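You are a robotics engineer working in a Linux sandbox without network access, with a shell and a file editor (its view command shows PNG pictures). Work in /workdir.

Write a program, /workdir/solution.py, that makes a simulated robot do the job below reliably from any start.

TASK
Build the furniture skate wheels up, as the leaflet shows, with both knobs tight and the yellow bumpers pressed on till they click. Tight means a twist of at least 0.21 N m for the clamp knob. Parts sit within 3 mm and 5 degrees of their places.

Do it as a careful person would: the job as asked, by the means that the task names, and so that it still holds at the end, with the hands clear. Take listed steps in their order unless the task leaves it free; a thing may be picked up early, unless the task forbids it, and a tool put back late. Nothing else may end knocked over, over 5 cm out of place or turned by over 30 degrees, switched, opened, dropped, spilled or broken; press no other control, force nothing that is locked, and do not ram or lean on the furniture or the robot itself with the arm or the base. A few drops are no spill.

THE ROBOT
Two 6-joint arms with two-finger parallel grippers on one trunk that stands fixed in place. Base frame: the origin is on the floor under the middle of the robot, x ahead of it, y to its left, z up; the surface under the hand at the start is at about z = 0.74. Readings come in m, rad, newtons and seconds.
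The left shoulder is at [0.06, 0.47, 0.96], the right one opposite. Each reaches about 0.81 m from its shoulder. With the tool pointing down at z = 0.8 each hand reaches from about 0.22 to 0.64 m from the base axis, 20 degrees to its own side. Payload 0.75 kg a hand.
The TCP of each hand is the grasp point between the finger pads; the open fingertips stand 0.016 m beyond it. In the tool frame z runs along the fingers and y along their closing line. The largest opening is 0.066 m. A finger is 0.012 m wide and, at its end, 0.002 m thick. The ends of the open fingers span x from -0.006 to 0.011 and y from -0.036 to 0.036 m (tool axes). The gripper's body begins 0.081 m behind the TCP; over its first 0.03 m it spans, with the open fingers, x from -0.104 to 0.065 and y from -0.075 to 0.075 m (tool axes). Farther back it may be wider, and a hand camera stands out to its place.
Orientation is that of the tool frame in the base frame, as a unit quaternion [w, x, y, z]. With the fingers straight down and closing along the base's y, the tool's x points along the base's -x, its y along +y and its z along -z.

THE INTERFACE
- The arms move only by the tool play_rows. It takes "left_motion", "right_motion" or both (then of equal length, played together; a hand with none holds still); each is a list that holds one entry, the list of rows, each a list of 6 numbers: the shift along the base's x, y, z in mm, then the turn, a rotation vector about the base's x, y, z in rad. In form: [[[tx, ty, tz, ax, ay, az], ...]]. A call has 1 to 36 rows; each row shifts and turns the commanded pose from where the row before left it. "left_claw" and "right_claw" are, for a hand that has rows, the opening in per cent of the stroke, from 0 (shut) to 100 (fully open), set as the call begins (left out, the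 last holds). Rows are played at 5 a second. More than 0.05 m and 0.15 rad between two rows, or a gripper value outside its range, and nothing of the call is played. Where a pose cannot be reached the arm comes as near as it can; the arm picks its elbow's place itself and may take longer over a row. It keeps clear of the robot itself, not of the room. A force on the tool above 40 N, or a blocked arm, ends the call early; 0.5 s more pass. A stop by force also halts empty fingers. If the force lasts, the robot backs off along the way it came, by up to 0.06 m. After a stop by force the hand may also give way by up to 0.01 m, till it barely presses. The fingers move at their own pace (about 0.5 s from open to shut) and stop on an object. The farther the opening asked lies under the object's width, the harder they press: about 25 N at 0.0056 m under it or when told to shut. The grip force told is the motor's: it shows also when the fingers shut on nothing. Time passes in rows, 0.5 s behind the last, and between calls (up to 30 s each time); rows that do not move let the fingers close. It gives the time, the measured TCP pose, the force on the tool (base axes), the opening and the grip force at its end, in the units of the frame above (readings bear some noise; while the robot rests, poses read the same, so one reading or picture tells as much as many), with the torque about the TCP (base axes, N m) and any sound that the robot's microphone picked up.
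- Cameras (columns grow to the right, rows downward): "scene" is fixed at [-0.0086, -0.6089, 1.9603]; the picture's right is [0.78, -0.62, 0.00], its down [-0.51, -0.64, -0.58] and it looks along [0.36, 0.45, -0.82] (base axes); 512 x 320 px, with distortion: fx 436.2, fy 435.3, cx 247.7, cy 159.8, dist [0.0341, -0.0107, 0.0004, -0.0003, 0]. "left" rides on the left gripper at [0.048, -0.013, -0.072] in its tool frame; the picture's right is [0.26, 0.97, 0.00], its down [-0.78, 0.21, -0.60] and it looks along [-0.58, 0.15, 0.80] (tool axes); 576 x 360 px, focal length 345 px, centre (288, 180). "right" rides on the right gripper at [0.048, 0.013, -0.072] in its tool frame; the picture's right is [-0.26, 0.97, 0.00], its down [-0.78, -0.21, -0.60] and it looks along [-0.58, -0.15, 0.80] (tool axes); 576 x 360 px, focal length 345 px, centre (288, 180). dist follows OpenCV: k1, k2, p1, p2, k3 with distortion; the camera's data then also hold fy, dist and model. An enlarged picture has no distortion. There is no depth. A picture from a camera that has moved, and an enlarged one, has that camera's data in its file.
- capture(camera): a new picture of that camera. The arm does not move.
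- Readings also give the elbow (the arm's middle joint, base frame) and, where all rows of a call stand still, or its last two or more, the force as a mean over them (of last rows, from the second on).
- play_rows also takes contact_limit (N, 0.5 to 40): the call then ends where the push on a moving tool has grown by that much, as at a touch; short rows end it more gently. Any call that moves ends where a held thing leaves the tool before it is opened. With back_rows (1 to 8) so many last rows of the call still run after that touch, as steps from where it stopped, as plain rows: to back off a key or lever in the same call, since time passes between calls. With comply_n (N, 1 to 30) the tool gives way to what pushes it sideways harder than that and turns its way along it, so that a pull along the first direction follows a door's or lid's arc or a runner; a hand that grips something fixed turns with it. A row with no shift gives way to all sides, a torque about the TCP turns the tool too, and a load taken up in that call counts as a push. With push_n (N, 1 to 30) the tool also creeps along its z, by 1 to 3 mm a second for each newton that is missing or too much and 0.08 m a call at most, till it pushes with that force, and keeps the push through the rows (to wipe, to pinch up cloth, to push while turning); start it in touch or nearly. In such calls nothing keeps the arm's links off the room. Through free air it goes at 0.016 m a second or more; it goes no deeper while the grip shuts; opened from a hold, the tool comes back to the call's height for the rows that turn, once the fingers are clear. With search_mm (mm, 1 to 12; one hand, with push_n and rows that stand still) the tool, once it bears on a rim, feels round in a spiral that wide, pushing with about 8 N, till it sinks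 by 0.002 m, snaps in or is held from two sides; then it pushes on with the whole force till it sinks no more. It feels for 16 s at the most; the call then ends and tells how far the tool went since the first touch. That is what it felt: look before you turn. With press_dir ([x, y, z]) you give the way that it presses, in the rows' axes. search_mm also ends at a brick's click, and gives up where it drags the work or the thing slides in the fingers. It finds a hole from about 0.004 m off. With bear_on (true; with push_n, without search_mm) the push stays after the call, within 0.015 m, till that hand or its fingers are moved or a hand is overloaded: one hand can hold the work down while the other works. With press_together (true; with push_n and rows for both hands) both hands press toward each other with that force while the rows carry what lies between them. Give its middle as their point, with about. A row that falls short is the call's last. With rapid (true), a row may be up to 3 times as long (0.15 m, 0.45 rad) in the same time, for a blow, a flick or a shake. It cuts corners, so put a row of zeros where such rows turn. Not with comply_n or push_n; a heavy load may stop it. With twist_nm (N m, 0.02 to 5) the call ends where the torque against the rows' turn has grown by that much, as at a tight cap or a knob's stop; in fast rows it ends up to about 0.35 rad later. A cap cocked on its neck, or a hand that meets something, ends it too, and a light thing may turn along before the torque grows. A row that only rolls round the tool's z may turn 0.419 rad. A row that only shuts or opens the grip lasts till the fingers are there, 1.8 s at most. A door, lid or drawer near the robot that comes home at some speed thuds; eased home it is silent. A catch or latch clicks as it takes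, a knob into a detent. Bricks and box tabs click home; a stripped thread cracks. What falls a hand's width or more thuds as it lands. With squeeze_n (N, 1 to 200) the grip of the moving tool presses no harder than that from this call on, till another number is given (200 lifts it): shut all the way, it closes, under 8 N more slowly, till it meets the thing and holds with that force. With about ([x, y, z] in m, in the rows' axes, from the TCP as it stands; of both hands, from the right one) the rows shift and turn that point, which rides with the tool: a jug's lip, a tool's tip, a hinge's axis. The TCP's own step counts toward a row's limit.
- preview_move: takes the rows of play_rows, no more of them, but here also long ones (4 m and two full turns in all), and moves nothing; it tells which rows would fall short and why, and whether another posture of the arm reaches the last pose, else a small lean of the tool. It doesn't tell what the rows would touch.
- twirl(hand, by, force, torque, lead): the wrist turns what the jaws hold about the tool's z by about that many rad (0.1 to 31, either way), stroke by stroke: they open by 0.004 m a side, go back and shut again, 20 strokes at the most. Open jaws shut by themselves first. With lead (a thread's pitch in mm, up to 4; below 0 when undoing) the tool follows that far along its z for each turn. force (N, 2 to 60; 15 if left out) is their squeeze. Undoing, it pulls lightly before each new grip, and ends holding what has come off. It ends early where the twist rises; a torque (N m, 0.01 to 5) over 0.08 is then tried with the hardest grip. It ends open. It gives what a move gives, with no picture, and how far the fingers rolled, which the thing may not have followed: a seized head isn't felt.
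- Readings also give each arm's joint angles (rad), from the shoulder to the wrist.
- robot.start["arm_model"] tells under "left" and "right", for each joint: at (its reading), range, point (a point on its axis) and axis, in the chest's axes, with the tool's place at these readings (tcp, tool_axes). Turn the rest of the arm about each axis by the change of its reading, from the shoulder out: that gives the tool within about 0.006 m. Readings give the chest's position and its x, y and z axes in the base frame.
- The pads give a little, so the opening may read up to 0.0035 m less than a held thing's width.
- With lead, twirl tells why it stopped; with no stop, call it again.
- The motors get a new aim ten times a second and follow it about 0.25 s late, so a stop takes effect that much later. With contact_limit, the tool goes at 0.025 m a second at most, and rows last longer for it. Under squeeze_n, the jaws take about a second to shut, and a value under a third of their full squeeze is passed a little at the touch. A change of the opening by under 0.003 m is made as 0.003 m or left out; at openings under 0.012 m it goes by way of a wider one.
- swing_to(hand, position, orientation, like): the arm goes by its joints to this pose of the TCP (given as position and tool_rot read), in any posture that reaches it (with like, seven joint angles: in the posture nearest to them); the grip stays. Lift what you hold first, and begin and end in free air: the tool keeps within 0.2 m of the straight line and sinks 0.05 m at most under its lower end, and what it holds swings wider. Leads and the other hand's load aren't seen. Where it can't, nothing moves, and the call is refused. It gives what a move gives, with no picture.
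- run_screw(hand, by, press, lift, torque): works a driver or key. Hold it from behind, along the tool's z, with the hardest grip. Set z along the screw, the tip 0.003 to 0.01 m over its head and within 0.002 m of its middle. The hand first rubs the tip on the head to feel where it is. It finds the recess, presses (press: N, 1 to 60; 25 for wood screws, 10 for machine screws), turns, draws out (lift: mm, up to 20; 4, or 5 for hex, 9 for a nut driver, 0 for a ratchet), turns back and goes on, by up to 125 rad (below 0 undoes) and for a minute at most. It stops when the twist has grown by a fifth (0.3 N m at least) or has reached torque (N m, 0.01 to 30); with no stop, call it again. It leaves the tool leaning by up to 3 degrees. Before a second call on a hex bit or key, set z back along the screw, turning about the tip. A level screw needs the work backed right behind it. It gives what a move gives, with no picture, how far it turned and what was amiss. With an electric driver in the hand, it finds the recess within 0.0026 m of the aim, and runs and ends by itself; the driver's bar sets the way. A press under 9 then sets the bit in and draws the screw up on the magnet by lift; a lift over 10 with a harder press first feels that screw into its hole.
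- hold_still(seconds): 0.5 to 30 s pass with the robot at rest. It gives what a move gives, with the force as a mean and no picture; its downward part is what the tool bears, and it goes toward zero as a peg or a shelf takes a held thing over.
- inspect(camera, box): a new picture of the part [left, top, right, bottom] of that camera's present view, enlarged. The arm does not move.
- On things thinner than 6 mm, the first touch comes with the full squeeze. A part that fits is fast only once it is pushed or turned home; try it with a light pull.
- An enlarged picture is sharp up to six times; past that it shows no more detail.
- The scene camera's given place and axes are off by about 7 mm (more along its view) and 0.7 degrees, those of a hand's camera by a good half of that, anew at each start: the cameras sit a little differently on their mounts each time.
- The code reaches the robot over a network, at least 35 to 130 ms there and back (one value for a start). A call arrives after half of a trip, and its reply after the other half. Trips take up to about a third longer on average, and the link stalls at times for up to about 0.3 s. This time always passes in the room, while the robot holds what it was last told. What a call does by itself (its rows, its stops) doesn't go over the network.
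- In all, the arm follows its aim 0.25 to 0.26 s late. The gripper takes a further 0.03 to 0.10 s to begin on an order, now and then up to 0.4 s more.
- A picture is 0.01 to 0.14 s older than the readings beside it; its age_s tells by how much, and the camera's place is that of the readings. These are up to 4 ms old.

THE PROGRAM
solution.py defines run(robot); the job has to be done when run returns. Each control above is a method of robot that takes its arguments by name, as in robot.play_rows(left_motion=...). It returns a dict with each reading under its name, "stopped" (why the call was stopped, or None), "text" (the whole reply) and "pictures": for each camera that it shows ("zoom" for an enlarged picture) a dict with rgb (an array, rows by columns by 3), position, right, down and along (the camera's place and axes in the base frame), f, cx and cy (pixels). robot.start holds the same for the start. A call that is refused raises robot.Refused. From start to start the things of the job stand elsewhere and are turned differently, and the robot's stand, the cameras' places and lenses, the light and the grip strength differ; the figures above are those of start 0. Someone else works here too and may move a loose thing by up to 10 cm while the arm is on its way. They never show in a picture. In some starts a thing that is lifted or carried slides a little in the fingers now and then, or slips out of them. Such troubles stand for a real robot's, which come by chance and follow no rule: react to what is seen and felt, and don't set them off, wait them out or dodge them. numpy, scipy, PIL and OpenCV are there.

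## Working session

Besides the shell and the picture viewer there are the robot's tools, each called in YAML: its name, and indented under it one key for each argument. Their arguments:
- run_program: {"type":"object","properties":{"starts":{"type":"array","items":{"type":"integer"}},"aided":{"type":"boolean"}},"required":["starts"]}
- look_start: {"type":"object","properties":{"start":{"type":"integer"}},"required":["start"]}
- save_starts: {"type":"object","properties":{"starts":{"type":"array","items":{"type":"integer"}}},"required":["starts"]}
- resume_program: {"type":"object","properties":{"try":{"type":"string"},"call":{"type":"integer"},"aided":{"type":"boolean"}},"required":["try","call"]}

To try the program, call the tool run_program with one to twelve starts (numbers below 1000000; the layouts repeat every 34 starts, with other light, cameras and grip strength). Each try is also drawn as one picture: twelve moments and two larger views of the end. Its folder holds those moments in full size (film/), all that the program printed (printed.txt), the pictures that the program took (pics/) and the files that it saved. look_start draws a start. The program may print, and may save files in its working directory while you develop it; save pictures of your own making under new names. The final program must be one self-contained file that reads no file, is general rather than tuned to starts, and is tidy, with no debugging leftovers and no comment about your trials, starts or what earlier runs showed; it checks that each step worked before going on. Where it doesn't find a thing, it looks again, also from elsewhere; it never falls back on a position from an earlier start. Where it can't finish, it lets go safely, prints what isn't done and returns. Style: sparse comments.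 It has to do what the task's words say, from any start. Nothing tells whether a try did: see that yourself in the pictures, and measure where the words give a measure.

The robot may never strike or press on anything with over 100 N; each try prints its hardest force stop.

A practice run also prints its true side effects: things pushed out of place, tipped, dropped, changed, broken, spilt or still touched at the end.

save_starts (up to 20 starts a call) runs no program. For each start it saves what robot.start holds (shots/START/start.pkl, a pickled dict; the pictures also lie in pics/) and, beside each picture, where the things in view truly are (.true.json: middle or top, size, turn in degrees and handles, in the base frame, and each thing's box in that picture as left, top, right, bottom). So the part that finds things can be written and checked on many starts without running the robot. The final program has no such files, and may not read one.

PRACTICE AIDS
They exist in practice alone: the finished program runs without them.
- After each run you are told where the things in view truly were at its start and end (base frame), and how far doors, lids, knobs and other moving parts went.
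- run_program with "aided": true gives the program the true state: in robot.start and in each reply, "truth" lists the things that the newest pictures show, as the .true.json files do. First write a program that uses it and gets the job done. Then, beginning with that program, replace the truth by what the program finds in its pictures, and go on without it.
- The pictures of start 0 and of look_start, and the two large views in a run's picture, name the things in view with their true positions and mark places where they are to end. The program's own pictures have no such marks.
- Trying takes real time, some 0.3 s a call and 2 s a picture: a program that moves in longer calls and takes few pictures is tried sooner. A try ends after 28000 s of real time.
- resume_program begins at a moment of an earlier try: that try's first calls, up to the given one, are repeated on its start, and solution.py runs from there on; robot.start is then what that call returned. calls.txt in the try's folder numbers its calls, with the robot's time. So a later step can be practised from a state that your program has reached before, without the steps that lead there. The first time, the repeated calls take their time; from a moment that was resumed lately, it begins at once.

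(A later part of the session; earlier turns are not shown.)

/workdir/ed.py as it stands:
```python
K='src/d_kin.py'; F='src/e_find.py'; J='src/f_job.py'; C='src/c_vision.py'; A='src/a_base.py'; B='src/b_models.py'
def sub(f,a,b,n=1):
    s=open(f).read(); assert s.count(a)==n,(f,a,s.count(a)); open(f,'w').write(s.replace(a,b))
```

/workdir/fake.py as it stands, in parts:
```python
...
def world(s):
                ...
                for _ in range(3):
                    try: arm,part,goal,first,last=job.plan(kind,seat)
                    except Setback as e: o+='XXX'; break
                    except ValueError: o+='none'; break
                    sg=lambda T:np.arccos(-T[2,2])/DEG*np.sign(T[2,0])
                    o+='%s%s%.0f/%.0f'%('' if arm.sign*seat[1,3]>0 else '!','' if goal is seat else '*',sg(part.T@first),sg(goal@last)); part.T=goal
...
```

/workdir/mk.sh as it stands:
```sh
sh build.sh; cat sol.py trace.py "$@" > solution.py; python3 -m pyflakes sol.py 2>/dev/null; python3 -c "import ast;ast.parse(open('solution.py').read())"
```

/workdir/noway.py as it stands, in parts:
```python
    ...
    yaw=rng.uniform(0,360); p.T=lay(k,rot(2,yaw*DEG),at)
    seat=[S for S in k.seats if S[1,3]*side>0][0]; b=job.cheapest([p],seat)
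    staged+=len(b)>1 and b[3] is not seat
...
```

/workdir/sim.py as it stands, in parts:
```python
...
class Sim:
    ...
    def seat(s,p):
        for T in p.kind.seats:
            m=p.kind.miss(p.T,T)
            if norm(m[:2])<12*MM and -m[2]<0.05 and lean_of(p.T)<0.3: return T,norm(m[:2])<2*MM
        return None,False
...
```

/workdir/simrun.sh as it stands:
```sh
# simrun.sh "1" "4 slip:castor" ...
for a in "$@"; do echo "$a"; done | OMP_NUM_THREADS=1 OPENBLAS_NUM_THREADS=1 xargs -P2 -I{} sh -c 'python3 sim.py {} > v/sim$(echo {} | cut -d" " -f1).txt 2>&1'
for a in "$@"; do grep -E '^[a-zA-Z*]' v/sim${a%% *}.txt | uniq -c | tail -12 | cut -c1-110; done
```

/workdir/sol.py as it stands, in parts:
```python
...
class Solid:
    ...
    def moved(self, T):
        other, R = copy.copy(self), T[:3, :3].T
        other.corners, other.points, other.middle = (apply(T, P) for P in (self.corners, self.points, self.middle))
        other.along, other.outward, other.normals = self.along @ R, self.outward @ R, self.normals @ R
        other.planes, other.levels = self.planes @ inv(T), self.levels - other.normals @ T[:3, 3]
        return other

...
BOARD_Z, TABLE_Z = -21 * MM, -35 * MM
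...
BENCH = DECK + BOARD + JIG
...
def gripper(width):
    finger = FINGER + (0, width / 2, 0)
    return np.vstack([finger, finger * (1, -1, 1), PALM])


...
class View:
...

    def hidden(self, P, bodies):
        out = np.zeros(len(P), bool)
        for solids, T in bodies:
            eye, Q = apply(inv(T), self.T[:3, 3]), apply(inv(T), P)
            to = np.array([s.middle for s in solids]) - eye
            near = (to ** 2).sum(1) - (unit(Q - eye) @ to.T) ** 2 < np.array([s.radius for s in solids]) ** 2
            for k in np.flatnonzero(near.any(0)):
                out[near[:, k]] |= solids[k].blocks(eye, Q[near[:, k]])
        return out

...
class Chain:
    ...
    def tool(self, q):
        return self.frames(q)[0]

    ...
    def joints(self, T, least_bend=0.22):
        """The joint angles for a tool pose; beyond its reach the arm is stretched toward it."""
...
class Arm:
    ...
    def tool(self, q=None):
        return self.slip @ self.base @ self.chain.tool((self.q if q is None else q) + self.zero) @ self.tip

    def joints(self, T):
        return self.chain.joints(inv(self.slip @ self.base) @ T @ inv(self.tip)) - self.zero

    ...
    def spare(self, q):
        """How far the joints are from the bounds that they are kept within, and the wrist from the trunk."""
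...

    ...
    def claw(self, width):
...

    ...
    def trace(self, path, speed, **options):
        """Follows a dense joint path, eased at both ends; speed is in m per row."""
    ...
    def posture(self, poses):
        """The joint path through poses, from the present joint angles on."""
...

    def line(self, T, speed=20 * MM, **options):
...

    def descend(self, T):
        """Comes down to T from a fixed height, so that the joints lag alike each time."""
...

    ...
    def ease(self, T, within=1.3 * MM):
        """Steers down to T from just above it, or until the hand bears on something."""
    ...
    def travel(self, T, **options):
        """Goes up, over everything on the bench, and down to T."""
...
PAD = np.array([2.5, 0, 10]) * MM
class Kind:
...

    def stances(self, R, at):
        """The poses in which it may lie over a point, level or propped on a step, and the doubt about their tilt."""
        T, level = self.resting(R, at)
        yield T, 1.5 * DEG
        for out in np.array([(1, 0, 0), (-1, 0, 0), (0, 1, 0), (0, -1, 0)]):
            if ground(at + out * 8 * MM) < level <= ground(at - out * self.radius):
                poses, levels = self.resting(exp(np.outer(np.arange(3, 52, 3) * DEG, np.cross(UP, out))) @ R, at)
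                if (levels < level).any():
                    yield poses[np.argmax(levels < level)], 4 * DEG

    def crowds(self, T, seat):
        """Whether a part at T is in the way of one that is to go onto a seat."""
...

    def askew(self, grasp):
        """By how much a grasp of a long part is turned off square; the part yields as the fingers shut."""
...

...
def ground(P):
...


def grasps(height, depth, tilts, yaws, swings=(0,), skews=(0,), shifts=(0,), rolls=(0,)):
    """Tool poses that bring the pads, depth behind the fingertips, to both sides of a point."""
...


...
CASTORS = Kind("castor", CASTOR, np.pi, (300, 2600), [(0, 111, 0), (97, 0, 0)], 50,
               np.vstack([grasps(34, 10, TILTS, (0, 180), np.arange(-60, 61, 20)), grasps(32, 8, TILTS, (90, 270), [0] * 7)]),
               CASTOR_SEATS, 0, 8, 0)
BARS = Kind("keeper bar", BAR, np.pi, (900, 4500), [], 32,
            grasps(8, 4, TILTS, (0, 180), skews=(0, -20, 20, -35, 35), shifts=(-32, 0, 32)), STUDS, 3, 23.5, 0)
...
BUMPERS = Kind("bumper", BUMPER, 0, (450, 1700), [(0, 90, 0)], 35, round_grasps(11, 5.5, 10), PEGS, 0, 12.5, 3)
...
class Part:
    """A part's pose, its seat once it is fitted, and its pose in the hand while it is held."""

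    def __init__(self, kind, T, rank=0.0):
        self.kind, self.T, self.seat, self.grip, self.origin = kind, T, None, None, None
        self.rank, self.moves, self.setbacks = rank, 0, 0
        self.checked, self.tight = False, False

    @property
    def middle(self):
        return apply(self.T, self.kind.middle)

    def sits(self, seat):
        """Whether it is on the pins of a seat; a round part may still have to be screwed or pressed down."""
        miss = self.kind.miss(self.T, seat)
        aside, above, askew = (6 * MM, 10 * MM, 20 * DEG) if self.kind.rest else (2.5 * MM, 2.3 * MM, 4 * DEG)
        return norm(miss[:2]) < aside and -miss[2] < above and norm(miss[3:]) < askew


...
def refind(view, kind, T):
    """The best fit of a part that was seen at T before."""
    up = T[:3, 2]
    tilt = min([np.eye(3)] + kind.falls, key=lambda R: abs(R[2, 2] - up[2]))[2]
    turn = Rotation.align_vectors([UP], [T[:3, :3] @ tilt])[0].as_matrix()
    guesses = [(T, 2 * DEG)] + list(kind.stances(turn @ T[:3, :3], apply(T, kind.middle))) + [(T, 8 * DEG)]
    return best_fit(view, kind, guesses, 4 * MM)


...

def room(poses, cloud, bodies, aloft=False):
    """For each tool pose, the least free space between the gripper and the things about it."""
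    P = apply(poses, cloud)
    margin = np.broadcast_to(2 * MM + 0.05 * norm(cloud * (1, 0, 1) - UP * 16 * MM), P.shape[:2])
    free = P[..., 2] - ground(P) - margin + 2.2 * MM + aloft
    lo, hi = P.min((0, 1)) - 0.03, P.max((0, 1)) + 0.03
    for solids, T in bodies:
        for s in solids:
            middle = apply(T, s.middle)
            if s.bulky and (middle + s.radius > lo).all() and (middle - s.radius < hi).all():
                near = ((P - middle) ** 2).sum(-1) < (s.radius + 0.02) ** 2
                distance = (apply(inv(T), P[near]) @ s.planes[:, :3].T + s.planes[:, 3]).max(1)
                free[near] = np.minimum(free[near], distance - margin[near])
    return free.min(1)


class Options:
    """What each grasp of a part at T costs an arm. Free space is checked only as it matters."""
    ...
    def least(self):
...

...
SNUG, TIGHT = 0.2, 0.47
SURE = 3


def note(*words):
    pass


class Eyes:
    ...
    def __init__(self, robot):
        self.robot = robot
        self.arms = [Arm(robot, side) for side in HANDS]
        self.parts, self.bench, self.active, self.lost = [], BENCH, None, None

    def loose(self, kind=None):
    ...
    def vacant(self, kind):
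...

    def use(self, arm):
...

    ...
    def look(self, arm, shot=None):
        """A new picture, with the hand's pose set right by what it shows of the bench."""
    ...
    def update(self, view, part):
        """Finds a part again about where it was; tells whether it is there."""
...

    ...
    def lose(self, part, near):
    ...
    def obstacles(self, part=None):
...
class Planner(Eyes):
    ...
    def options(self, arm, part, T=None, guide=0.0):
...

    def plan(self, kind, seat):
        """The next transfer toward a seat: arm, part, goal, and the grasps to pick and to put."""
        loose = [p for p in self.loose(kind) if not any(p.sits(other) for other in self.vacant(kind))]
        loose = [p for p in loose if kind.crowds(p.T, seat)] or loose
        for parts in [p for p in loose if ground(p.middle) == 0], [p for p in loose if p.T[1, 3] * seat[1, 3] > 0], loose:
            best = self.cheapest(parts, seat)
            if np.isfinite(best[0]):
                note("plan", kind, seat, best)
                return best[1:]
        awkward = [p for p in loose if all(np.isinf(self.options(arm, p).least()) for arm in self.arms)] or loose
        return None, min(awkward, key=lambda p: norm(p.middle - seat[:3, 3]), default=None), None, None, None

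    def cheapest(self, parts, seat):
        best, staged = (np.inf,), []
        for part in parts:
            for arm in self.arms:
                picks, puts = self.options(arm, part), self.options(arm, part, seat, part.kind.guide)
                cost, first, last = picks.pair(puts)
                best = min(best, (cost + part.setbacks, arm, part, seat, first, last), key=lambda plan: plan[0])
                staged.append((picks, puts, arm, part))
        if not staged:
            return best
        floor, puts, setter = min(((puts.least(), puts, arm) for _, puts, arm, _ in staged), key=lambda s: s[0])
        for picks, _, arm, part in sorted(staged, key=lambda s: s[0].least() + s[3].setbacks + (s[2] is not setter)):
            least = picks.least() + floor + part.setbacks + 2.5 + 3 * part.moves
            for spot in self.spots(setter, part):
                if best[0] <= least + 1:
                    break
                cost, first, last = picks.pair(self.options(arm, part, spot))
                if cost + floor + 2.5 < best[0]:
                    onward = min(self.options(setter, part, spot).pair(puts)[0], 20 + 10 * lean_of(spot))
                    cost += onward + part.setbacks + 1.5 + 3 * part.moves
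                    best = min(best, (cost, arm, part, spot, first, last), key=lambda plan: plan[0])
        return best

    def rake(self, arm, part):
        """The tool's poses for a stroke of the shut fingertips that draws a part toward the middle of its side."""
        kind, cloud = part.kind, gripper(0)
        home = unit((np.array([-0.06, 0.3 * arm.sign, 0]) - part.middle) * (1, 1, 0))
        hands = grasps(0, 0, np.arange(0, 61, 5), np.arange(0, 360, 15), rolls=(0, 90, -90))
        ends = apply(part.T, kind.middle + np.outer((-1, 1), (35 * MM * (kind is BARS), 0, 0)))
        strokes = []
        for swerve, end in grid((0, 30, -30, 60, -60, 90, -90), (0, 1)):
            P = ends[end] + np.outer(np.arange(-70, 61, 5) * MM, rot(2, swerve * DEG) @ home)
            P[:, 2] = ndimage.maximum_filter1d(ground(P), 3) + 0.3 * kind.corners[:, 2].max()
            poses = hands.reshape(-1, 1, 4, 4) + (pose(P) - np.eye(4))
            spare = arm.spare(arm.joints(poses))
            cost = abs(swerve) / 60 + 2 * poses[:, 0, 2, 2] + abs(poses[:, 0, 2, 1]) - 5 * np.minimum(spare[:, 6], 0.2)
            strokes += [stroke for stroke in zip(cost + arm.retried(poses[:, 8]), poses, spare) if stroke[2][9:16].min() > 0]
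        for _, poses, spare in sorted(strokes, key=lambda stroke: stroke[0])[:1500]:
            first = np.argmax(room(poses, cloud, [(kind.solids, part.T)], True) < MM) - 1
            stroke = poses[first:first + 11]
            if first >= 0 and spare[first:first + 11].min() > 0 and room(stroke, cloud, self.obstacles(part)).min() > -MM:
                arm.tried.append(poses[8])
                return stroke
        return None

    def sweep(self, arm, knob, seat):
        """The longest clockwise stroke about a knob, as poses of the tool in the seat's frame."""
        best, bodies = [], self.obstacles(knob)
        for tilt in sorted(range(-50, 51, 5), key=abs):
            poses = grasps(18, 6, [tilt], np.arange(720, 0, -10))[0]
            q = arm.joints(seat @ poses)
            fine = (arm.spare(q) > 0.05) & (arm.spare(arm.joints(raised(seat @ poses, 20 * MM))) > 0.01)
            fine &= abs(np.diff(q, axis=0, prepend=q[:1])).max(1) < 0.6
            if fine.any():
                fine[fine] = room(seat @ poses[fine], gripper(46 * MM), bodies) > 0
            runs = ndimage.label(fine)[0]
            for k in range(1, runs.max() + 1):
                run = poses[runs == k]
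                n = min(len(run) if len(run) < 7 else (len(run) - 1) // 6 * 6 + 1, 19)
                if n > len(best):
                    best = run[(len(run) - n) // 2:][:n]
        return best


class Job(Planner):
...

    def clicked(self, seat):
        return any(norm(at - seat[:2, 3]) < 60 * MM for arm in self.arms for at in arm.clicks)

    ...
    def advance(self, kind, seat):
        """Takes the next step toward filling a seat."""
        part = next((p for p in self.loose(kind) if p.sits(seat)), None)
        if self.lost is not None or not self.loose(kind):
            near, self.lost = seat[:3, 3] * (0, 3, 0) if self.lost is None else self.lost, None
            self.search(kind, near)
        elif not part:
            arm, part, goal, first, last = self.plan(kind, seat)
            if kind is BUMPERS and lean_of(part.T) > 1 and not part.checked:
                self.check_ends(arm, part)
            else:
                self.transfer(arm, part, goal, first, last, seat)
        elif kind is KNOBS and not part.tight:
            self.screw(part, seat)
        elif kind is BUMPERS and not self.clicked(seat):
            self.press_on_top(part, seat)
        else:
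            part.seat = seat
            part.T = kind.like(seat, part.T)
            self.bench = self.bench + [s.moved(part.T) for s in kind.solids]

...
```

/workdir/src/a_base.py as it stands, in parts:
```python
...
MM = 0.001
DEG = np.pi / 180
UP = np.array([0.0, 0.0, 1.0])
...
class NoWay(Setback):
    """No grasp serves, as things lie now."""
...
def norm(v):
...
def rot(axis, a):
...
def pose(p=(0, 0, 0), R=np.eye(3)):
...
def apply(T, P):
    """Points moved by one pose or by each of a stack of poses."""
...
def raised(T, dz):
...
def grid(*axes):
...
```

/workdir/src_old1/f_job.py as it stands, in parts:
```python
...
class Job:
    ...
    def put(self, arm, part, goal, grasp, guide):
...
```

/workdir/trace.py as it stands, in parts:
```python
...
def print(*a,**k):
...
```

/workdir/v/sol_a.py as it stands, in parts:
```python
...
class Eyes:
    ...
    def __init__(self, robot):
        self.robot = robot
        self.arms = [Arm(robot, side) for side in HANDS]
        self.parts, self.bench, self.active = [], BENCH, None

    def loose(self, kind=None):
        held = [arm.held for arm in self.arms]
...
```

```bash
cd /workdir; cat > t2.py <<'E'
from ed import *
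import re
s=open(J).read(); a=s.index('    def rake('); b=s.index('    def sweep(')
s=s[:a]+'''    def shoves(self, arm, part):
        """Points and directions for shoving a part, the one that leaves it handiest first."""
        kind, ranked = part.kind, []
        for heading, shift in grid(np.arange(0, 360, 30), (-35, 0, 35) if kind is BARS else [0]):
            way, point = rot(2, heading * DEG)[:, 0], part.middle + part.T[:3, 0] * shift * MM
            leverage = np.cross(point - part.middle, way)[2] / (25 * MM)
            slide = SHOVE / (1 + leverage ** 2)
            *_, (T, _) = kind.stances(rot(2, slide * leverage / (25 * MM)) @ kind.level(part.T), part.middle + slide * way)
            cost = min(Options(arm, kind, T, self.obstacles(part)).least(), 10)
            ranked.append((cost + 10 * norm(T[:3, 3] - apply(arm.base, arm.chain.shoulder)), point, way))
        return [shove[1:] for shove in sorted(ranked, key=lambda shove: shove[0])]

    def rake(self, arm, part):
        """The tool's poses for the best shove that the shut fingertips have the reach and the room for."""
        cloud, bodies = gripper(0), self.obstacles(part)
        hands = grasps(0, 0, np.arange(0, 61, 10), np.arange(0, 360, 15), rolls=(0, 90, -90)).reshape(-1, 1, 4, 4)
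        for point, way in self.shoves(arm, part):
            poses = pose(point * (1, 1, 0) + UP * TABLE_Z + np.outer(np.arange(-70, 41, 5) * MM, way)) @ hands
            poses = poses[arm.spare(arm.joints(poses[:, 14])) > 0]
            cost = 2 * poses[:, 0, 2, 2] + abs(poses[:, 0, 2, 1]) + abs(arm.joints(poses[:, 14])[:, 5]) / 3
            for stroke in poses[np.argsort(cost)]:
                P = apply(stroke, cloud)
                stroke = raised(stroke, (ground(P) - P[..., 2]).max(1) + 3 * MM)
                first = np.argmax(room(stroke, cloud, [(part.kind.solids, part.T)]) < 0) - 1
                stroke = stroke[first:first + 11]
                if (first >= 0 and arm.spare(arm.joints(stroke)).min() > 0 and room(stroke, cloud, bodies).min() > -MM
                        and room(stroke, cloud, [(part.kind.solids, part.T)]).min() < -5 * MM):
                    return stroke
        return None

'''+s[b:]
open(J,'w').write(s)
sub(F,'bodies, aloft=False):','bodies):'); sub(F,' + aloft\n','\n')
sub(J,'SURE = 3\n','SURE = 3\nSHOVE = 40 * MM\n')
sub(F,'''    up = T[:3, 2]
    tilt = min([np.eye(3)] + kind.falls, key=lambda R: abs(R[2, 2] - up[2]))[2]
    turn = Rotation.align_vectors([UP], [T[:3, :3] @ tilt])[0].as_matrix()
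    guesses = [(T, 2 * DEG)] + list(kind.stances(turn @ T[:3, :3], apply(T, kind.middle))) + [(T, 8 * DEG)]
''','''    guesses = [(T, 2 * DEG)] + list(kind.stances(kind.level(T), apply(T, kind.middle))) + [(T, 8 * DEG)]
''')
sub(F,'''    def stances(self, R, at):
''','''    def level(self, T):
        """The orientation nearest to T's in which it can lie on level ground."""
        up = min([np.eye(3)] + self.falls, key=lambda R: abs(R[2, 2] - T[2, 2]))[2]
        return Rotation.align_vectors([UP], [T[:3, :3] @ up])[0].as_matrix() @ T[:3, :3]

    def stances(self, R, at):
''')
E
python3 t2.py; sh mk.sh; python3 t.py
```

```text
keeper bar 12 [166. 281.   0.] 98 1.0s ([[198.0, 338.0, -31.0], [154.0, 313.0, -17.0]], 'lean 40', array([-14.,  64.,  51., -23.,  28., -57.]))
keeper bar 18 [ 164. -357.    0.] 99 1.0s ([[180.0, -290.0, -31.0], [155.0, -334.0, -17.0]], 'lean 20', array([ 9., 67., 37.,  3., 56., 83.]))
keeper bar 29 [  -6. -456.    0.] 1 2.1s ([[40.0, -481.0, -32.0], [-4.0, -456.0, -32.0]], 'lean 0', array([ 2., 58., 53.,  0., 69.,  2.]))
keeper bar 14 [ 164. -380.    0.] 100 0.6s ([[174.0, -317.0, -30.0], [149.0, -360.0, -17.0]], 'lean 30', array([ 21.,  67.,  41., -23.,  49., -42.]))
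keeper bar 14 [157. 235.   0.] 58 1.3s ([[157.0, 173.0, -20.0], [132.0, 216.0, -17.0]], 'lean 30', array([-27.,  67.,  38.,  18.,  49.,  54.]))
keeper bar 29 [ 120. -254.    0.] 113 1.0s ([[161.0, -303.0, -19.0], [118.0, -278.0, -17.0]], 'lean 40', array([13., 66., 44., 21., 33., 59.]))
keeper bar 11 [170. 245.   0.] 118 0.5s ([[153.0, 302.0, -17.0], [153.0, 252.0, -17.0]], 'lean 40', array([  -7.,   61.,   55.,  -30.,   30., -135.]))
keeper bar 4 [156. 251.   0.] 56 0.7s ([[136.0, 168.0, -17.0], [136.0, 218.0, -17.0]], 'lean 40', array([ -28.,   67.,   43.,  -20.,   33., -150.]))
castor 30 [ 164. -294.    0.] 77 1.4s None
bumper 8 [139.7 148.    0. ] 0 0.4s None
bumper 8 [ 137. -145.    0.] 0 2.8s ([[121.0, -117.0, -16.0], [146.0, -160.0, -17.0]], 'lean 20', array([ 25.,  64.,  41.,   2.,  55., -96.]))
```

```bash
cd /workdir; cat > t2.py <<'E'
from ed import *
s=open(J).read(); a=s.index('    def plan('); b=s.index('    def cheapest(')
s=s[:a]+'''    def candidates(self, kind, seat):
        """The parts to choose from for a seat: one that lies in its way, else those on its side, else any."""
        loose = [p for p in self.loose(kind) if not any(p.sits(other) for other in self.vacant(kind))]
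        return [p for p in loose if kind.crowds(p.T, seat)] or [p for p in loose if p.T[1, 3] * seat[1, 3] > 0] or loose

'''+s[b:]
open(J,'w').write(s)
sub(J,'''    def cheapest(self, parts, seat):
''','''    def plan(self, parts, seat):
        """The next transfer toward a seat: its cost, arm, part, goal, and the grasps to pick and to put."""
''')
sub(J,'(cost + part.setbacks, arm, part, seat, first, last)','(cost + part.burden, arm, part, seat, first, last)')
sub(J,'s[3].setbacks','s[3].burden')
sub(J,'floor + part.setbacks + 2.5','floor + part.burden + 2.5')
sub(J,'onward + part.setbacks + 1.5','onward + part.burden + 1.5')
sub(F,'''    def sits(self, seat):
''','''    @property
    def burden(self):
        """What it adds to a plan's cost; a part that strays on the deck is best taken first."""
        return self.setbacks - 3 * (ground(self.middle) == 0)

    def sits(self, seat):
''')
sub(J,'''        elif not part:
            arm, part, goal, first, last = self.plan(kind, seat)
            if kind is BUMPERS''','''        elif not part:
            cost, *plan = self.plan(self.candidates(kind, seat), seat)
            if not plan:
                self.loosen(self.candidates(kind, seat))
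                raise NoWay("no way was found to bring it there")
            note("plan", kind, seat, (cost, *plan))
            arm, part, goal, first, last = plan
            if kind is BUMPERS''')
sub(J,'''    def clicked(self, seat):
''','''    def loosen(self, parts):
        """Has the least handy of some parts looked at afresh; if that was done before, shoves it first."""
        if not parts:
            return
        cost, part = max(((min(self.options(arm, p).least() for arm in self.arms), p) for p in parts), key=lambda c: c[0])
        arm, again = self.arms[int(part.middle[1] < 0)], any(norm(part.middle - p) < 10 * MM for p in self.awkward)
        self.awkward.append(part.middle)
        stroke = self.rake(arm, part) if again and np.isinf(cost) else None
        if stroke is not None:
            self.use(arm)
            arm.travel(raised(stroke[0], 40 * MM), **arm.claw(0))
            before = part.middle
            if self.update(self.look(arm), part) and norm(part.middle - before) < 6 * MM:
                arm.descend(raised(stroke[0], 5 * MM))
                arm.ease(stroke[0])
                arm.trace(arm.posture(stroke[1:]), 6 * MM, touching=True, may_stop=True)
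                note("shoved", arm, stroke[-1])
                arm.line(raised(arm.tool(), 30 * MM), 12 * MM, touching=True)
        self.lose(part, part.middle)

    def clicked(self, seat):
''')
sub(J,'''        self.parts, self.bench, self.active, self.lost = [], BENCH, None, None
''','''        self.parts, self.bench, self.active = [], BENCH, None
        self.lost, self.awkward = None, []
''')
sub('fake.py','''                    try: arm,part,goal,first,last=job.plan(kind,seat)
                    except Setback as e: o+='XXX'; break
                    except ValueError: o+='none'; break
''','''                    try: _,arm,part,goal,first,last=job.plan(job.candidates(kind,seat),seat)
                    except ValueError: o+='XXX'; break
''')
sub('noway.py','job.cheapest','job.plan')
E
python3 t2.py; sh mk.sh; sh simrun.sh "12" "5 slip:castor slip:bumper"; grep -n 'shoved\|PLAN keep\|STUDY' v/sim12.txt | head
```

```text
     10 keeper bar: no way was found to bring it there
      1 Stopped: a keeper bar could not be fitted.
      1 Not fitted: 1 x keeper bar, 2 x clamp knob, 4 x bumper.
      1 calls 213 pics 69 time 236 cpu 37
      1 RESULT 12 ++++k+bbbbcc calls 202
      1 ** slip
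      1 castor: it left the tool
      1 ** slip
      1 bumper: it left the tool
      1 The skate is built.
      1 calls 530 pics 76 time 822 cpu 60
      1 RESULT 5 ++++++++++++ calls 527
104:102 122.4 STUDY keeper bar 3 rank 1.00 n 511 at [163.3 281.1 -24.9] yaw 98 lean 27.0 afloat 0.3 []
105:102 122.4 PLAN keeper bar [0.0 -85.0 3.0] right cost 2.7 from [109.9 -440.3 -20.6]  lean 24 q [-13  64  43  24  76 129] -> lean 5 q [  35   52   59   -4   66 -145]
132:139 178.4 STUDY keeper bar 3 rank 1.00 n 511 at [163.3 280.9 -24.9] yaw 98 lean 27.0 afloat 0.3 []
140:148 185.2 STUDY keeper bar 3 rank 1.00 n 495 at [163.3 280.9 -24.9] yaw 98 lean 26.9 afloat 0.3 []
148:157 192.0 STUDY keeper bar 3 rank 0.99 n 496 at [163.3 280.9 -24.9] yaw 98 lean 27.0 afloat 0.3 []
156:166 198.8 STUDY keeper bar 3 rank 1.00 n 497 at [163.3 281.0 -24.9] yaw 98 lean 27.0 afloat 0.3 []
164:175 205.6 STUDY keeper bar 3 rank 1.00 n 498 at [163.3 281.0 -25.1] yaw 98 lean 27.0 afloat 0.2 []
172:184 212.6 STUDY keeper bar 3 rank 1.00 n 494 at [163.3 281.0 -25.5] yaw 98 lean 26.7 afloat 0.0 []
180:193 219.4 STUDY keeper bar 3 rank 1.00 n 496 at [163.3 281.1 -25.0] yaw 98 lean 26.9 afloat 0.3 []
188:202 226.2 STUDY keeper bar 3 rank 1.00 n 498 at [163.3 281.1 -25.0] yaw 98 lean 26.9 afloat 0.3 []
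```

```bash
cd /workdir; cat > t2.py <<'E'
from noway import *
job=world(12); k=BARS
for p,S in zip(job.loose(CASTORS),CASTORS.seats): p.T=p.seat=S; job.bench=job.bench+[x.moved(S) for x in CASTORS.solids]
p=[p for p in job.loose(k) if p.T[1,3]>0][0]; arm=job.arms[0]
o=job.options(arm,p); print(p.T[:3,3],o.least()); i=np.unravel_index(o.cost.argmin(),o.cost.shape); print(o.q[i]/DEG,np.arccos(-o.poses[i][2,2])/DEG,k.askew(k.grasps[i])/DEG,apply(o.poses[i],PAD))
print([ (a*1000,b) for a,b in job.shoves(arm,p)[:6]]); st=job.rake(arm,p); print(st if st is None else apply(st[[0,-1]],UP*.016))
E
python3 t2.py
```

```text
[ 0.16  0.28 -0.03] 6.469175050698471
[ -8.85  66.16  48.86 -56.14  46.24  60.54] 48.91580513786484 34.999999999999986 [ 0.16  0.31 -0.01]
[(array([161.66, 315.66, -17.52]), array([-0.87,  0.5 ,  0.  ])), (array([161.66, 315.66, -17.52]), array([-0.5 ,  0.87,  0.  ])), (array([161.66, 315.66, -17.52]), array([-1.,  0.,  0.])), (array([161.66, 315.66, -17.52]), array([-0.87, -0.5 ,  0.  ])), (array([161.66, 315.66, -17.52]), array([-0.5 , -0.87,  0.  ])), (array([170.34, 246.34, -21.94]), array([0.5 , 0.87, 0.  ]))]
[[ 0.2   0.34 -0.03]
 [ 0.15  0.31 -0.02]]
```

```bash
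cd /workdir; cat > t2.py <<'E'
from ed import *
s=open(J).read(); a=s.index('    def loosen('); b=s.index('    def clicked(')
s=s[:a]+'''    def loosen(self, part, seat):
        """Has a part that no grasp serves looked at afresh; if that was done before, shoves it first."""
        arm, before = self.arms[int(part.middle[1] < 0)], part.middle
        again = any(norm(before - p) < 10 * MM for p in self.awkward)
        fits = any(np.isfinite(self.options(either, part, seat).least()) for either in self.arms)
        stroke = self.rake(arm, part) if again and fits else None
        self.awkward.append(before)
        if stroke is not None:
            self.use(arm)
            arm.travel(raised(stroke[0], 40 * MM), **arm.claw(0))
            if self.update(self.look(arm), part) and norm(part.middle - before) < 6 * MM:
                arm.descend(raised(stroke[0], 5 * MM))
                arm.ease(stroke[0])
                arm.trace(arm.posture(stroke[1:]), 6 * MM, touching=True, may_stop=True)
                note("shoved", arm, stroke[-1])
                arm.line(raised(arm.tool(), 30 * MM), 12 * MM, touching=True)
        self.lose(part, part.middle)

'''+s[b:]
open(J,'w').write(s)
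sub(J,'''            cost, *plan = self.plan(self.candidates(kind, seat), seat)
            if not plan:
                self.loosen(self.candidates(kind, seat))
''','''            parts = self.candidates(kind, seat)
            cost, *plan = self.plan(parts, seat)
            if not plan:
                if parts:
                    self.loosen(min(parts, key=lambda p: norm(p.middle - seat[:3, 3])), seat)
''')
E
python3 t2.py; sh mk.sh; sh simrun.sh "12" "6"; grep -n 'shoved\|PLAN keep\|STUDY' v/sim12.txt | head -5
```

```text
     10 keeper bar: no way was found to bring it there
      1 Stopped: a keeper bar could not be fitted.
      1 Not fitted: 1 x keeper bar, 2 x clamp knob, 4 x bumper.
      1 calls 276 pics 78 time 430 cpu 54
      1 RESULT 12 ++++k+bbbbcc calls 265
     14 castor: no way was found to bring it there
      1 Stopped: a castor could not be fitted.
      1 Not fitted: 1 x castor, 2 x keeper bar, 2 x clamp knob, 4 x bumper.
      1 calls 209 pics 78 time 327 cpu 94
      1 RESULT 6 +++ckkbbbbcc calls 194
104:102 122.4 STUDY keeper bar 3 rank 1.00 n 511 at [163.3 281.1 -24.9] yaw 98 lean 27.0 afloat 0.3 []
105:102 122.4 PLAN keeper bar [0.0 -85.0 3.0] right cost 2.7 from [109.9 -440.3 -20.6]  lean 24 q [-13  64  43  24  76 129] -> lean 5 q [  35   52   59   -4   66 -145]
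128:135 182.6   shoved miss [0.0 -0.1 1.3 -0.1 -0.1 0.0] F [0, 0, 0] M [-0.0, 0.0, 0.0] w 0.0 tq 0.00
136:146 197.6 STUDY keeper bar 3 rank 0.99 n 494 at [163.3 281.1 -25.1] yaw 98 lean 26.9 afloat 0.2 []
140:151 211.4   shoved miss [0.0 -0.2 1.4 0.0 -0.1 0.0] F [0, 0, 0] M [-0.0, 0.0, 0.0] w 0.0 tq 0.00
```

run_program:
  starts: [46,45,51,57,60,38]

```text
start 46: the program ran to its end; ended at 1274 s after 723 calls; force stops 0; side effects: none; picture: runs/019_start46/film.png
truly, at the start (base frame, m): castor middle [0.52, 0.165, 0.775], turned -90.0 degrees; castor middle [0.634, 0.326, 0.775], turned 171.0 degrees; castor middle [0.514, -0.317, 0.775], turned -173.0 degrees; castor middle [0.595, -0.373, 0.775], turned -172.0 degrees; keeper bar middle [0.701, 0.211, 0.755], turned 8.0 degrees; keeper bar middle [0.645, -0.513, 0.759], turned -58.0 degrees; corner bumper middle [0.43, 0.155, 0.764], turned 90.0 degrees; corner bumper middle [0.357, 0.202, 0.75], turned 97.0 degrees; corner bumper middle [0.423, -0.312, 0.764], turned 132.0 degrees; corner bumper middle [0.452, -0.391, 0.764], turned -175.0 degrees; clamp knob middle [0.61, 0.187, 0.767], turned 12.0 degrees; clamp knob middle [0.678, -0.427, 0.767], turned -47.0 degrees; castor wheel middle [0.514, -0.317, 0.788], turned to -0.0 degrees (shut 0.0, open 360.0); castor wheel middle [0.52, 0.165, 0.788], turned to -0.0 degrees (shut 0.0, open 360.0); skate deck middle [0.535, -0.07, 0.777], turned -90.0 degrees; skate job board middle [0.535, -0.07, 0.752], turned -90.0 degrees
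truly, at the end (base frame, m): castor middle [0.601, 0.014, 0.796], turned -90.0 degrees; castor middle [0.473, 0.014, 0.796], turned 90.0 degrees; castor middle [0.601, -0.156, 0.796], turned -90.0 degrees; castor middle [0.473, -0.156, 0.796], turned -90.0 degrees; keeper bar middle [0.537, 0.014, 0.784], turned 89.0 degrees; keeper bar middle [0.537, -0.156, 0.784], turned -90.0 degrees; corner bumper middle [0.624, 0.066, 0.785], turned 135.0 degrees; corner bumper middle [0.45, 0.066, 0.785], turned 141.0 degrees; corner bumper middle [0.45, -0.208, 0.785], turned 148.0 degrees; corner bumper middle [0.624, -0.208, 0.785], turned -160.0 degrees; clamp knob middle [0.537, 0.014, 0.803], turned -61.0 degrees; clamp knob middle [0.537, -0.156, 0.803], turned -59.0 degrees; towel middle [0.522, 0.586, 0.761], its own corners [[0.486, 0.559, 0.743], [0.572, 0.481, 0.743], [0.551, 0.742, 0.745], [0.388, 0.587, 0.744]], 30% lying open; castor wheel middle [0.473, -0.156, 0.809], turned to -0.2 degrees (shut 0.0, open 360.0); orange t-shirt middle [0.521, -0.671, 0.772], its own corners (two of the hem, then the upper outer ends) [[0.436, -0.685, 0.742], [0.513, -0.667, 0.741], [0.569, -0.769, 0.741], [0.464, -0.597, 0.741]], the middle of its top edge [0.611, -0.699, 0.742], 20% lying open; castor wheel middle [0.601, -0.156, 0.809], turned to -0.9 degrees (shut 0.0, open 360.0)
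truly, parts that move: castor wheel turns from 0 (shut) to 360 (open) degrees: -0 at the start, -1 to -0 on the way, -1 at the end; castor wheel turns from 0 (shut) to 360 (open) degrees: -0 at the start, -0 to 1.1 on the way, 1.1 at the end; castor wheel turns from 0 (shut) to 360 (open) degrees: -0 at the start, -0.9 to -0 on the way, -0.9 at the end; castor wheel turns from 0 (shut) to 360 (open) degrees: 0 at the start, 0 to 0 on the way, 0 at the end; castor wheel turns from 0 (shut) to 360 (open) degrees: -0 at the start, -0 to -0 on the way, 0 at the end; castor wheel turns from 0 (shut) to 360 (open) degrees: -0.9 at the start, -0.9 to -0.9 on the way, -0.9 at the end; castor wheel turns from 0 (shut) to 360 (open) degrees: -0.9 at the start, -0.9 to -0.9 on the way, -0.9 at the end; castor wheel turns from 0 (shut) to 360 (open) degrees: -0.8 at the start, -0.8 to -0.8 on the way, -0.8 at the end
keeper bar: no way was found to bring it there
keeper bar: no way was found to bring it there
keeper bar: no way was found to bring it there
keeper bar: it lies otherwise than it seemed
keeper bar: it is not where it was put
The skate is built.
calls 724 pics 116 time 1274 cpu 67

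start 45: the program ran to its end; ended at 1402 s after 967 calls; force stops 3, the hardest at 40 N; side effects: none; picture: runs/019_start45/film.png
truly, at the start (base frame, m): castor middle [0.57, 0.265, 0.775], turned -90.0 degrees; castor middle [0.723, 0.3, 0.775], turned 66.0 degrees; castor middle [0.57, -0.205, 0.775], turned -90.0 degrees; castor middle [0.736, -0.252, 0.775], turned 162.0 degrees; keeper bar middle [0.658, 0.479, 0.758], turned 177.0 degrees; keeper bar middle [0.637, -0.295, 0.76], turned 99.0 degrees; corner bumper middle [0.493, 0.273, 0.764], turned 47.0 degrees; corner bumper middle [0.503, 0.36, 0.764], turned -14.0 degrees; corner bumper middle [0.48, -0.195, 0.764], turned 90.0 degrees; corner bumper middle [0.457, -0.304, 0.764], turned 180.0 degrees; clamp knob middle [0.555, 0.446, 0.767], turned -4.0 degrees; clamp knob middle [0.672, -0.445, 0.755], turned 14.0 degrees; castor wheel middle [0.57, -0.205, 0.788], turned to -0.0 degrees (shut 0.0, open 360.0); castor wheel middle [0.57, 0.265, 0.788], turned to -0.0 degrees (shut 0.0, open 360.0); skate deck middle [0.585, 0.03, 0.777], turned -90.0 degrees; skate job board middle [0.585, 0.03, 0.752], turned -90.0 degrees
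truly, at the end (base frame, m): castor middle [0.649, 0.116, 0.796], turned -89.0 degrees; castor middle [0.522, 0.117, 0.796], turned 90.0 degrees; castor middle [0.649, -0.053, 0.796], turned -90.0 degrees; castor middle [0.52, -0.053, 0.796], turned 90.0 degrees; keeper bar middle [0.585, 0.117, 0.784], turned 89.0 degrees; keeper bar middle [0.585, -0.053, 0.784], turned 89.0 degrees; corner bumper middle [0.672, 0.168, 0.785], turned 76.0 degrees; corner bumper middle [0.498, 0.169, 0.785], turned -44.0 degrees; corner bumper middle [0.498, -0.105, 0.785], turned 106.0 degrees; clamp knob middle [0.585, 0.116, 0.803], turned -83.0 degrees; clamp knob middle [0.585, -0.054, 0.803], turned 117.0 degrees; orange t-shirt middle [0.571, -0.57, 0.772], its own corners (two of the hem, then the upper outer ends) [[0.486, -0.585, 0.742], [0.563, -0.567, 0.741], [0.619, -0.669, 0.741], [0.514, -0.497, 0.741]], the middle of its top edge [0.661, -0.598, 0.742], 20% lying open; castor wheel middle [0.522, 0.117, 0.809], turned to -11.8 degrees (shut 0.0, open 360.0)
truly, parts that move: castor wheel turns from 0 (shut) to 360 (open) degrees: -0 at the start, -0 to 1.1 on the way, 1.1 at the end; castor wheel turns from 0 (shut) to 360 (open) degrees: -0 at the start, -0 to -0 on the way, -0 at the end; castor wheel turns from 0 (shut) to 360 (open) degrees: 0 at the start, -1.7 to 0 on the way, -1.7 at the end; castor wheel turns from 0 (shut) to 360 (open) degrees: -0 at the start, -0 to -0 on the way, -0 at the end; castor wheel turns from 0 (shut) to 360 (open) degrees: 1 at the start, 1 to 1 on the way, 1 at the end; castor wheel turns from 0 (shut) to 360 (open) degrees: -15.7 at the start, -15.7 to -15.7 on the way, -15.7 at the end; castor wheel turns from 0 (shut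) to 360 (open) degrees: -15.7 at the start, -15.7 to -15.7 on the way, -15.7 at the end; castor wheel turns from 0 (shut) to 360 (open) degrees: -15.8 at the start, -15.8 to -15.8 on the way, -15.8 at the end
keeper bar: it is no longer where it was
clamp knob: the right arm did not get where it was sent
bumper: stopped in row 5 (right hand): the force on the tool passed its limit at 40 N (the readings are from after the stop); the commanded pose is now the measured one
The skate is built.
calls 968 pics 86 time 1402 cpu 41

start 51: the program ran to its end; ended at 1468 s after 805 calls; force stops 0; side effects: none; picture: runs/019_start51/film.png
truly, at the start (base frame, m): castor middle [0.52, 0.165, 0.775], turned -90.0 degrees; castor middle [0.706, 0.205, 0.771], turned -17.0 degrees; castor middle [0.52, -0.305, 0.775], turned -90.0 degrees; castor middle [0.656, -0.457, 0.775], turned 85.0 degrees; keeper bar middle [0.554, 0.236, 0.76], turned -87.0 degrees; keeper bar middle [0.537, -0.465, 0.76], turned 2.0 degrees; corner bumper middle [0.498, 0.363, 0.764], turned -75.0 degrees; corner bumper middle [0.403, 0.22, 0.764], turned 173.0 degrees; corner bumper middle [0.359, -0.292, 0.75], turned -52.0 degrees; corner bumper middle [0.48, -0.384, 0.764], turned -147.0 degrees; clamp knob middle [0.632, 0.318, 0.767], turned 134.0 degrees; clamp knob middle [0.593, -0.333, 0.767], turned -23.0 degrees; castor wheel middle [0.52, 0.165, 0.788], turned to -0.0 degrees (shut 0.0, open 360.0); castor wheel middle [0.52, -0.305, 0.788], turned to -0.0 degrees (shut 0.0, open 360.0); skate deck middle [0.535, -0.07, 0.777], turned -90.0 degrees; skate job board middle [0.535, -0.07, 0.752], turned -90.0 degrees
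truly, at the end (base frame, m): castor middle [0.6, 0.014, 0.796], turned -90.0 degrees; castor middle [0.472, 0.015, 0.796], turned -90.0 degrees; keeper bar middle [0.535, 0.014, 0.784], turned -91.0 degrees; corner bumper middle [0.498, 0.363, 0.764], turned -75.0 degrees; corner bumper middle [0.403, 0.22, 0.764], turned 173.0 degrees; clamp knob middle [0.532, 0.061, 0.788], turned -32.0 degrees; castor wheel middle [0.472, 0.015, 0.809], turned to -0.9 degrees (shut 0.0, open 360.0); skate deck middle [0.535, -0.07, 0.777], turned -90.0 degrees; skate job board middle [0.535, -0.07, 0.752], turned -90.0 degrees; castor wheel middle [0.599, -0.155, 0.809], turned to -0.3 degrees (shut 0.0, open 360.0); castor wheel middle [0.6, 0.014, 0.809], turned to 18.7 degrees (shut 0.0, open 360.0); skate leaflet middle [0.815, -0.07, 0.873], turned -90.0 degrees
truly, parts that move: castor wheel turns from 0 (shut) to 360 (open) degrees: -0 at the start, -0 to 0.6 on the way, 0.6 at the end; castor wheel turns from 0 (shut) to 360 (open) degrees: -0 at the start, -0 to 0.2 on the way, 0.2 at the end; castor wheel turns from 0 (shut) to 360 (open) degrees: 0 at the start, 0 to 0 on the way, 0 at the end; castor wheel turns from 0 (shut) to 360 (open) degrees: -2.2 at the start, -2.2 to -2.1 on the way, -2.1 at the end; castor wheel turns from 0 (shut) to 360 (open) degrees: -0 at the start, -0.4 to -0 on the way, -0.2 at the end; castor wheel turns from 0 (shut) to 360 (open) degrees: 0.5 at the start, 0.5 to 0.5 on the way, 0.5 at the end; castor wheel turns from 0 (shut) to 360 (open) degrees: -0.2 at the start, -0.3 to -0.2 on the way, -0.3 at the end; castor wheel turns from 0 (shut) to 360 (open) degrees: 0.9 at the start, 0.9 to 0.9 on the way, 0.9 at the end
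castor: it does not go onto its pins
clamp knob: it is not where it was put
1841, in call
    if sum(l[0]=='capture' for l in s.log)>MAXPICS: raise RuntimeError('dev cap')
                                                    ^^^^^^^^^^^^^^^^^^^^^^^^^^^^^
RuntimeError: dev cap

calls 806 pics 261 time 1467 cpu 135

start 57: the program ran to its end; ended at 1170 s after 710 calls; force stops 1, the hardest at 40 N; side effects: none; picture: runs/019_start57/film.png
truly, at the start (base frame, m): castor middle [0.52, 0.115, 0.775], turned -90.0 degrees; castor middle [0.595, 0.309, 0.775], turned -82.0 degrees; castor middle [0.532, -0.354, 0.775], turned 93.0 degrees; castor middle [0.63, -0.355, 0.775], turned -90.0 degrees; keeper bar middle [0.608, 0.209, 0.76], turned -177.0 degrees; keeper bar middle [0.656, -0.535, 0.76], turned -104.0 degrees; corner bumper middle [0.446, 0.101, 0.764], turned -27.0 degrees; corner bumper middle [0.485, 0.26, 0.764], turned -134.0 degrees; corner bumper middle [0.439, -0.342, 0.764], turned 90.0 degrees; corner bumper middle [0.355, -0.403, 0.757], turned 104.0 degrees; clamp knob middle [0.669, 0.198, 0.767], turned 48.0 degrees; clamp knob middle [0.67, -0.437, 0.767], turned 96.0 degrees; castor wheel middle [0.52, 0.115, 0.788], turned to -0.0 degrees (shut 0.0, open 360.0); castor wheel middle [0.532, -0.354, 0.788], turned to 0.0 degrees (shut 0.0, open 360.0); castor wheel middle [0.63, -0.355, 0.788], turned to -0.0 degrees (shut 0.0, open 360.0); skate deck middle [0.535, -0.12, 0.777], turned -90.0 degrees
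truly, at the end (base frame, m): castor middle [0.471, -0.037, 0.796], turned -90.0 degrees; castor middle [0.598, -0.036, 0.796], turned 90.0 degrees; castor middle [0.599, -0.207, 0.796], turned 91.0 degrees; castor middle [0.471, -0.206, 0.796], turned -90.0 degrees; keeper bar middle [0.535, -0.036, 0.784], turned 90.0 degrees; keeper bar middle [0.535, -0.206, 0.784], turned -90.0 degrees; corner bumper middle [0.447, 0.015, 0.785], turned -40.0 degrees; corner bumper middle [0.621, 0.016, 0.785], turned 167.0 degrees; corner bumper middle [0.448, -0.259, 0.785], turned 45.0 degrees; clamp knob middle [0.534, -0.037, 0.803], turned -39.0 degrees; towel middle [0.522, 0.536, 0.761], its own corners [[0.486, 0.509, 0.743], [0.572, 0.431, 0.743], [0.551, 0.692, 0.745], [0.388, 0.537, 0.744]], 30% lying open; orange t-shirt middle [0.521, -0.721, 0.772], its own corners (two of the hem, then the upper outer ends) [[0.436, -0.735, 0.742], [0.513, -0.717, 0.741], [0.569, -0.819, 0.741], [0.464, -0.647, 0.741]], the middle of its top edge [0.611, -0.749, 0.742], 20% lying open; skate deck middle [0.534, -0.122, 0.777], turned -90.0 degrees
truly, parts that move: castor wheel turns from 0 (shut) to 360 (open) degrees: -0 at the start, -0 to 0.7 on the way, 0.7 at the end; castor wheel turns from 0 (shut) to 360 (open) degrees: 0 at the start, 0 to 0 on the way, 0 at the end; castor wheel turns from 0 (shut) to 360 (open) degrees: -0 at the start, -0 to 0.3 on the way, 0.3 at the end; castor wheel turns from 0 (shut) to 360 (open) degrees: -0 at the start, -0 to 0.6 on the way, 0.6 at the end; castor wheel turns from 0 (shut) to 360 (open) degrees: 0 at the start, 0 to 0 on the way, 0 at the end; castor wheel turns from 0 (shut) to 360 (open) degrees: -0.9 at the start, -0.9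 to -0.9 on the way, -0.9 at the end; castor wheel turns from 0 (shut) to 360 (open) degrees: -1 at the start, -1 to -1 on the way, -1 at the end; castor wheel turns from 0 (shut) to 360 (open) degrees: -1 at the start, -1 to -1 on the way, -1 at the end
The skate is built.
calls 711 pics 82 time 1170 cpu 57

start 60: the program ran to its end; ended at 1504 s after 959 calls; force stops 0; side effects: none; picture: runs/019_start60/film.png
truly, at the start (base frame, m): castor middle [0.57, 0.265, 0.775], turned -90.0 degrees; castor middle [0.751, 0.352, 0.773], turned -128.0 degrees; castor middle [0.57, -0.205, 0.775], turned -90.0 degrees; castor middle [0.662, -0.217, 0.775], turned 109.0 degrees; keeper bar middle [0.559, 0.413, 0.76], turned 14.0 degrees; keeper bar middle [0.675, -0.35, 0.76], turned 170.0 degrees; corner bumper middle [0.445, 0.264, 0.764], turned 145.0 degrees; corner bumper middle [0.484, 0.402, 0.764], turned 74.0 degrees; corner bumper middle [0.396, -0.191, 0.75], turned -51.0 degrees; corner bumper middle [0.437, -0.352, 0.764], turned -1.0 degrees; clamp knob middle [0.712, 0.423, 0.767], turned -177.0 degrees; clamp knob middle [0.575, -0.346, 0.767], turned -142.0 degrees; castor wheel middle [0.57, 0.265, 0.788], turned to -0.0 degrees (shut 0.0, open 360.0); skate deck middle [0.585, 0.03, 0.777], turned -90.0 degrees; skate job board middle [0.585, 0.03, 0.752], turned -90.0 degrees; castor wheel middle [0.57, -0.205, 0.788], turned to -0.0 degrees (shut 0.0, open 360.0)
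truly, at the end (base frame, m): castor middle [0.65, 0.114, 0.796], turned -90.0 degrees; castor middle [0.522, 0.115, 0.796], turned -90.0 degrees; castor middle [0.649, -0.055, 0.796], turned -90.0 degrees; castor middle [0.521, -0.054, 0.796], turned 90.0 degrees; keeper bar middle [0.586, 0.115, 0.784], turned -91.0 degrees; keeper bar middle [0.586, -0.054, 0.784], turned 90.0 degrees; corner bumper middle [0.673, 0.167, 0.785], turned 175.0 degrees; corner bumper middle [0.499, 0.167, 0.785], turned 41.0 degrees; corner bumper middle [0.672, -0.107, 0.785], turned -82.0 degrees; corner bumper middle [0.498, -0.107, 0.785], turned 30.0 degrees; clamp knob middle [0.586, 0.115, 0.803], turned 96.0 degrees; clamp knob middle [0.585, -0.055, 0.803], turned -161.0 degrees; orange t-shirt middle [0.571, -0.571, 0.772], its own corners (two of the hem, then the upper outer ends) [[0.486, -0.585, 0.742], [0.563, -0.567, 0.741], [0.619, -0.669, 0.741], [0.514, -0.497, 0.741]], the middle of its top edge [0.661, -0.599, 0.742], 20% lying open; castor wheel middle [0.522, 0.115, 0.809], turned to 32.1 degrees (shut 0.0, open 360.0); towel middle [0.572, 0.686, 0.761], its own corners [[0.536, 0.659, 0.743], [0.622, 0.581, 0.743], [0.601, 0.842, 0.745], [0.438, 0.687, 0.744]], 30% lying open
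truly, parts that move: castor wheel turns from 0 (shut) to 360 (open) degrees: -0 at the start, -0 to 0.5 on the way, 0.5 at the end; castor wheel turns from 0 (shut) to 360 (open) degrees: -0 at the start, -0 to 0.8 on the way, 0.8 at the end; castor wheel turns from 0 (shut) to 360 (open) degrees: -0 at the start, -0 to 32.1 on the way, 32.1 at the end; castor wheel turns from 0 (shut) to 360 (open) degrees: 7.6 at the start, 7.6 to 7.6 on the way, 7.6 at the end; castor wheel turns from 0 (shut) to 360 (open) degrees: -0 at the start, -0 to -0 on the way, 0 at the end; castor wheel turns from 0 (shut) to 360 (open) degrees: 1 at the start, 1 to 1 on the way, 1 at the end; castor wheel turns from 0 (shut) to 360 (open) degrees: -15.5 at the start, -15.5 to -15.5 on the way, -15.5 at the end; castor wheel turns from 0 (shut) to 360 (open) degrees: -15.6 at the start, -15.6 to -15.6 on the way, -15.6 at the end
bumper: it is no longer where it was
The skate is built.
calls 960 pics 87 time 1504 cpu 45

start 38: the program ran to its end; ended at 1188 s after 674 calls; force stops 0; side effects: none; picture: runs/019_start38/film.png
truly, at the start (base frame, m): castor middle [0.52, 0.165, 0.775], turned -90.0 degrees; castor middle [0.52, 0.324, 0.775], turned 24.0 degrees; castor middle [0.52, -0.305, 0.775], turned -90.0 degrees; castor middle [0.621, -0.321, 0.775], turned -80.0 degrees; keeper bar middle [0.68, 0.168, 0.76], turned 8.0 degrees; keeper bar middle [0.673, -0.435, 0.76], turned 157.0 degrees; corner bumper middle [0.43, 0.155, 0.764], turned 90.0 degrees; corner bumper middle [0.398, 0.212, 0.764], turned -54.0 degrees; corner bumper middle [0.43, -0.295, 0.764], turned 90.0 degrees; corner bumper middle [0.36, -0.308, 0.757], turned 98.0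 degrees; clamp knob middle [0.646, 0.301, 0.767], turned -96.0 degrees; clamp knob middle [0.596, -0.46, 0.767], turned -30.0 degrees; castor wheel middle [0.52, -0.305, 0.788], turned to -0.0 degrees (shut 0.0, open 360.0); castor wheel middle [0.621, -0.321, 0.788], turned to -0.0 degrees (shut 0.0, open 360.0); skate deck middle [0.535, -0.07, 0.777], turned -90.0 degrees; skate job board middle [0.535, -0.07, 0.752], turned -90.0 degrees
truly, at the end (base frame, m): castor middle [0.599, 0.014, 0.796], turned -90.0 degrees; castor middle [0.471, 0.014, 0.796], turned -90.0 degrees; castor middle [0.471, -0.156, 0.796], turned -90.0 degrees; keeper bar middle [0.535, 0.014, 0.784], turned 89.0 degrees; keeper bar middle [0.536, -0.156, 0.784], turned 90.0 degrees; corner bumper middle [0.622, 0.066, 0.785], turned 136.0 degrees; corner bumper middle [0.448, 0.066, 0.785], turned -68.0 degrees; clamp knob middle [0.535, 0.014, 0.803], turned 176.0 degrees; clamp knob middle [0.535, -0.156, 0.803], turned -48.0 degrees; towel middle [0.522, 0.586, 0.761], its own corners [[0.486, 0.559, 0.743], [0.572, 0.481, 0.743], [0.551, 0.742, 0.745], [0.388, 0.587, 0.744]], 30% lying open; castor wheel middle [0.471, -0.156, 0.809], turned to 68.9 degrees (shut 0.0, open 360.0); orange t-shirt middle [0.521, -0.671, 0.772], its own corners (two of the hem, then the upper outer ends) [[0.436, -0.685, 0.742], [0.513, -0.667, 0.741], [0.569, -0.769, 0.741], [0.464, -0.597, 0.741]], the middle of its top edge [0.611, -0.699, 0.742], 20% lying open
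truly, parts that move: castor wheel turns from 0 (shut) to 360 (open) degrees: -0 at the start, -0 to -0 on the way, -0 at the end; castor wheel turns from 0 (shut) to 360 (open) degrees: -0 at the start, -0 to -0 on the way, -0 at the end; castor wheel turns from 0 (shut) to 360 (open) degrees: 0 at the start, 0 to 0 on the way, 0 at the end; castor wheel turns from 0 (shut) to 360 (open) degrees: -0 at the start, -0 to -0 on the way, 0 at the end; castor wheel turns from 0 (shut) to 360 (open) degrees: 4.7 at the start, 4.7 to 4.7 on the way, 4.7 at the end; castor wheel turns from 0 (shut) to 360 (open) degrees: 47.6 at the start, 47.6 to 59.8 on the way, 59.8 at the end; castor wheel turns from 0 (shut) to 360 (open) degrees: 62.9 at the start, 62.9 to 63.1 on the way, 63.1 at the end; castor wheel turns from 0 (shut) to 360 (open) degrees: 69.1 at the start, 68.8 to 69.3 on the way, 69.3 at the end
castor: the fingers did not close on it
keeper bar: it has shifted too far in the fingers
The skate is built.
calls 675 pics 87 time 1188 cpu 49
```

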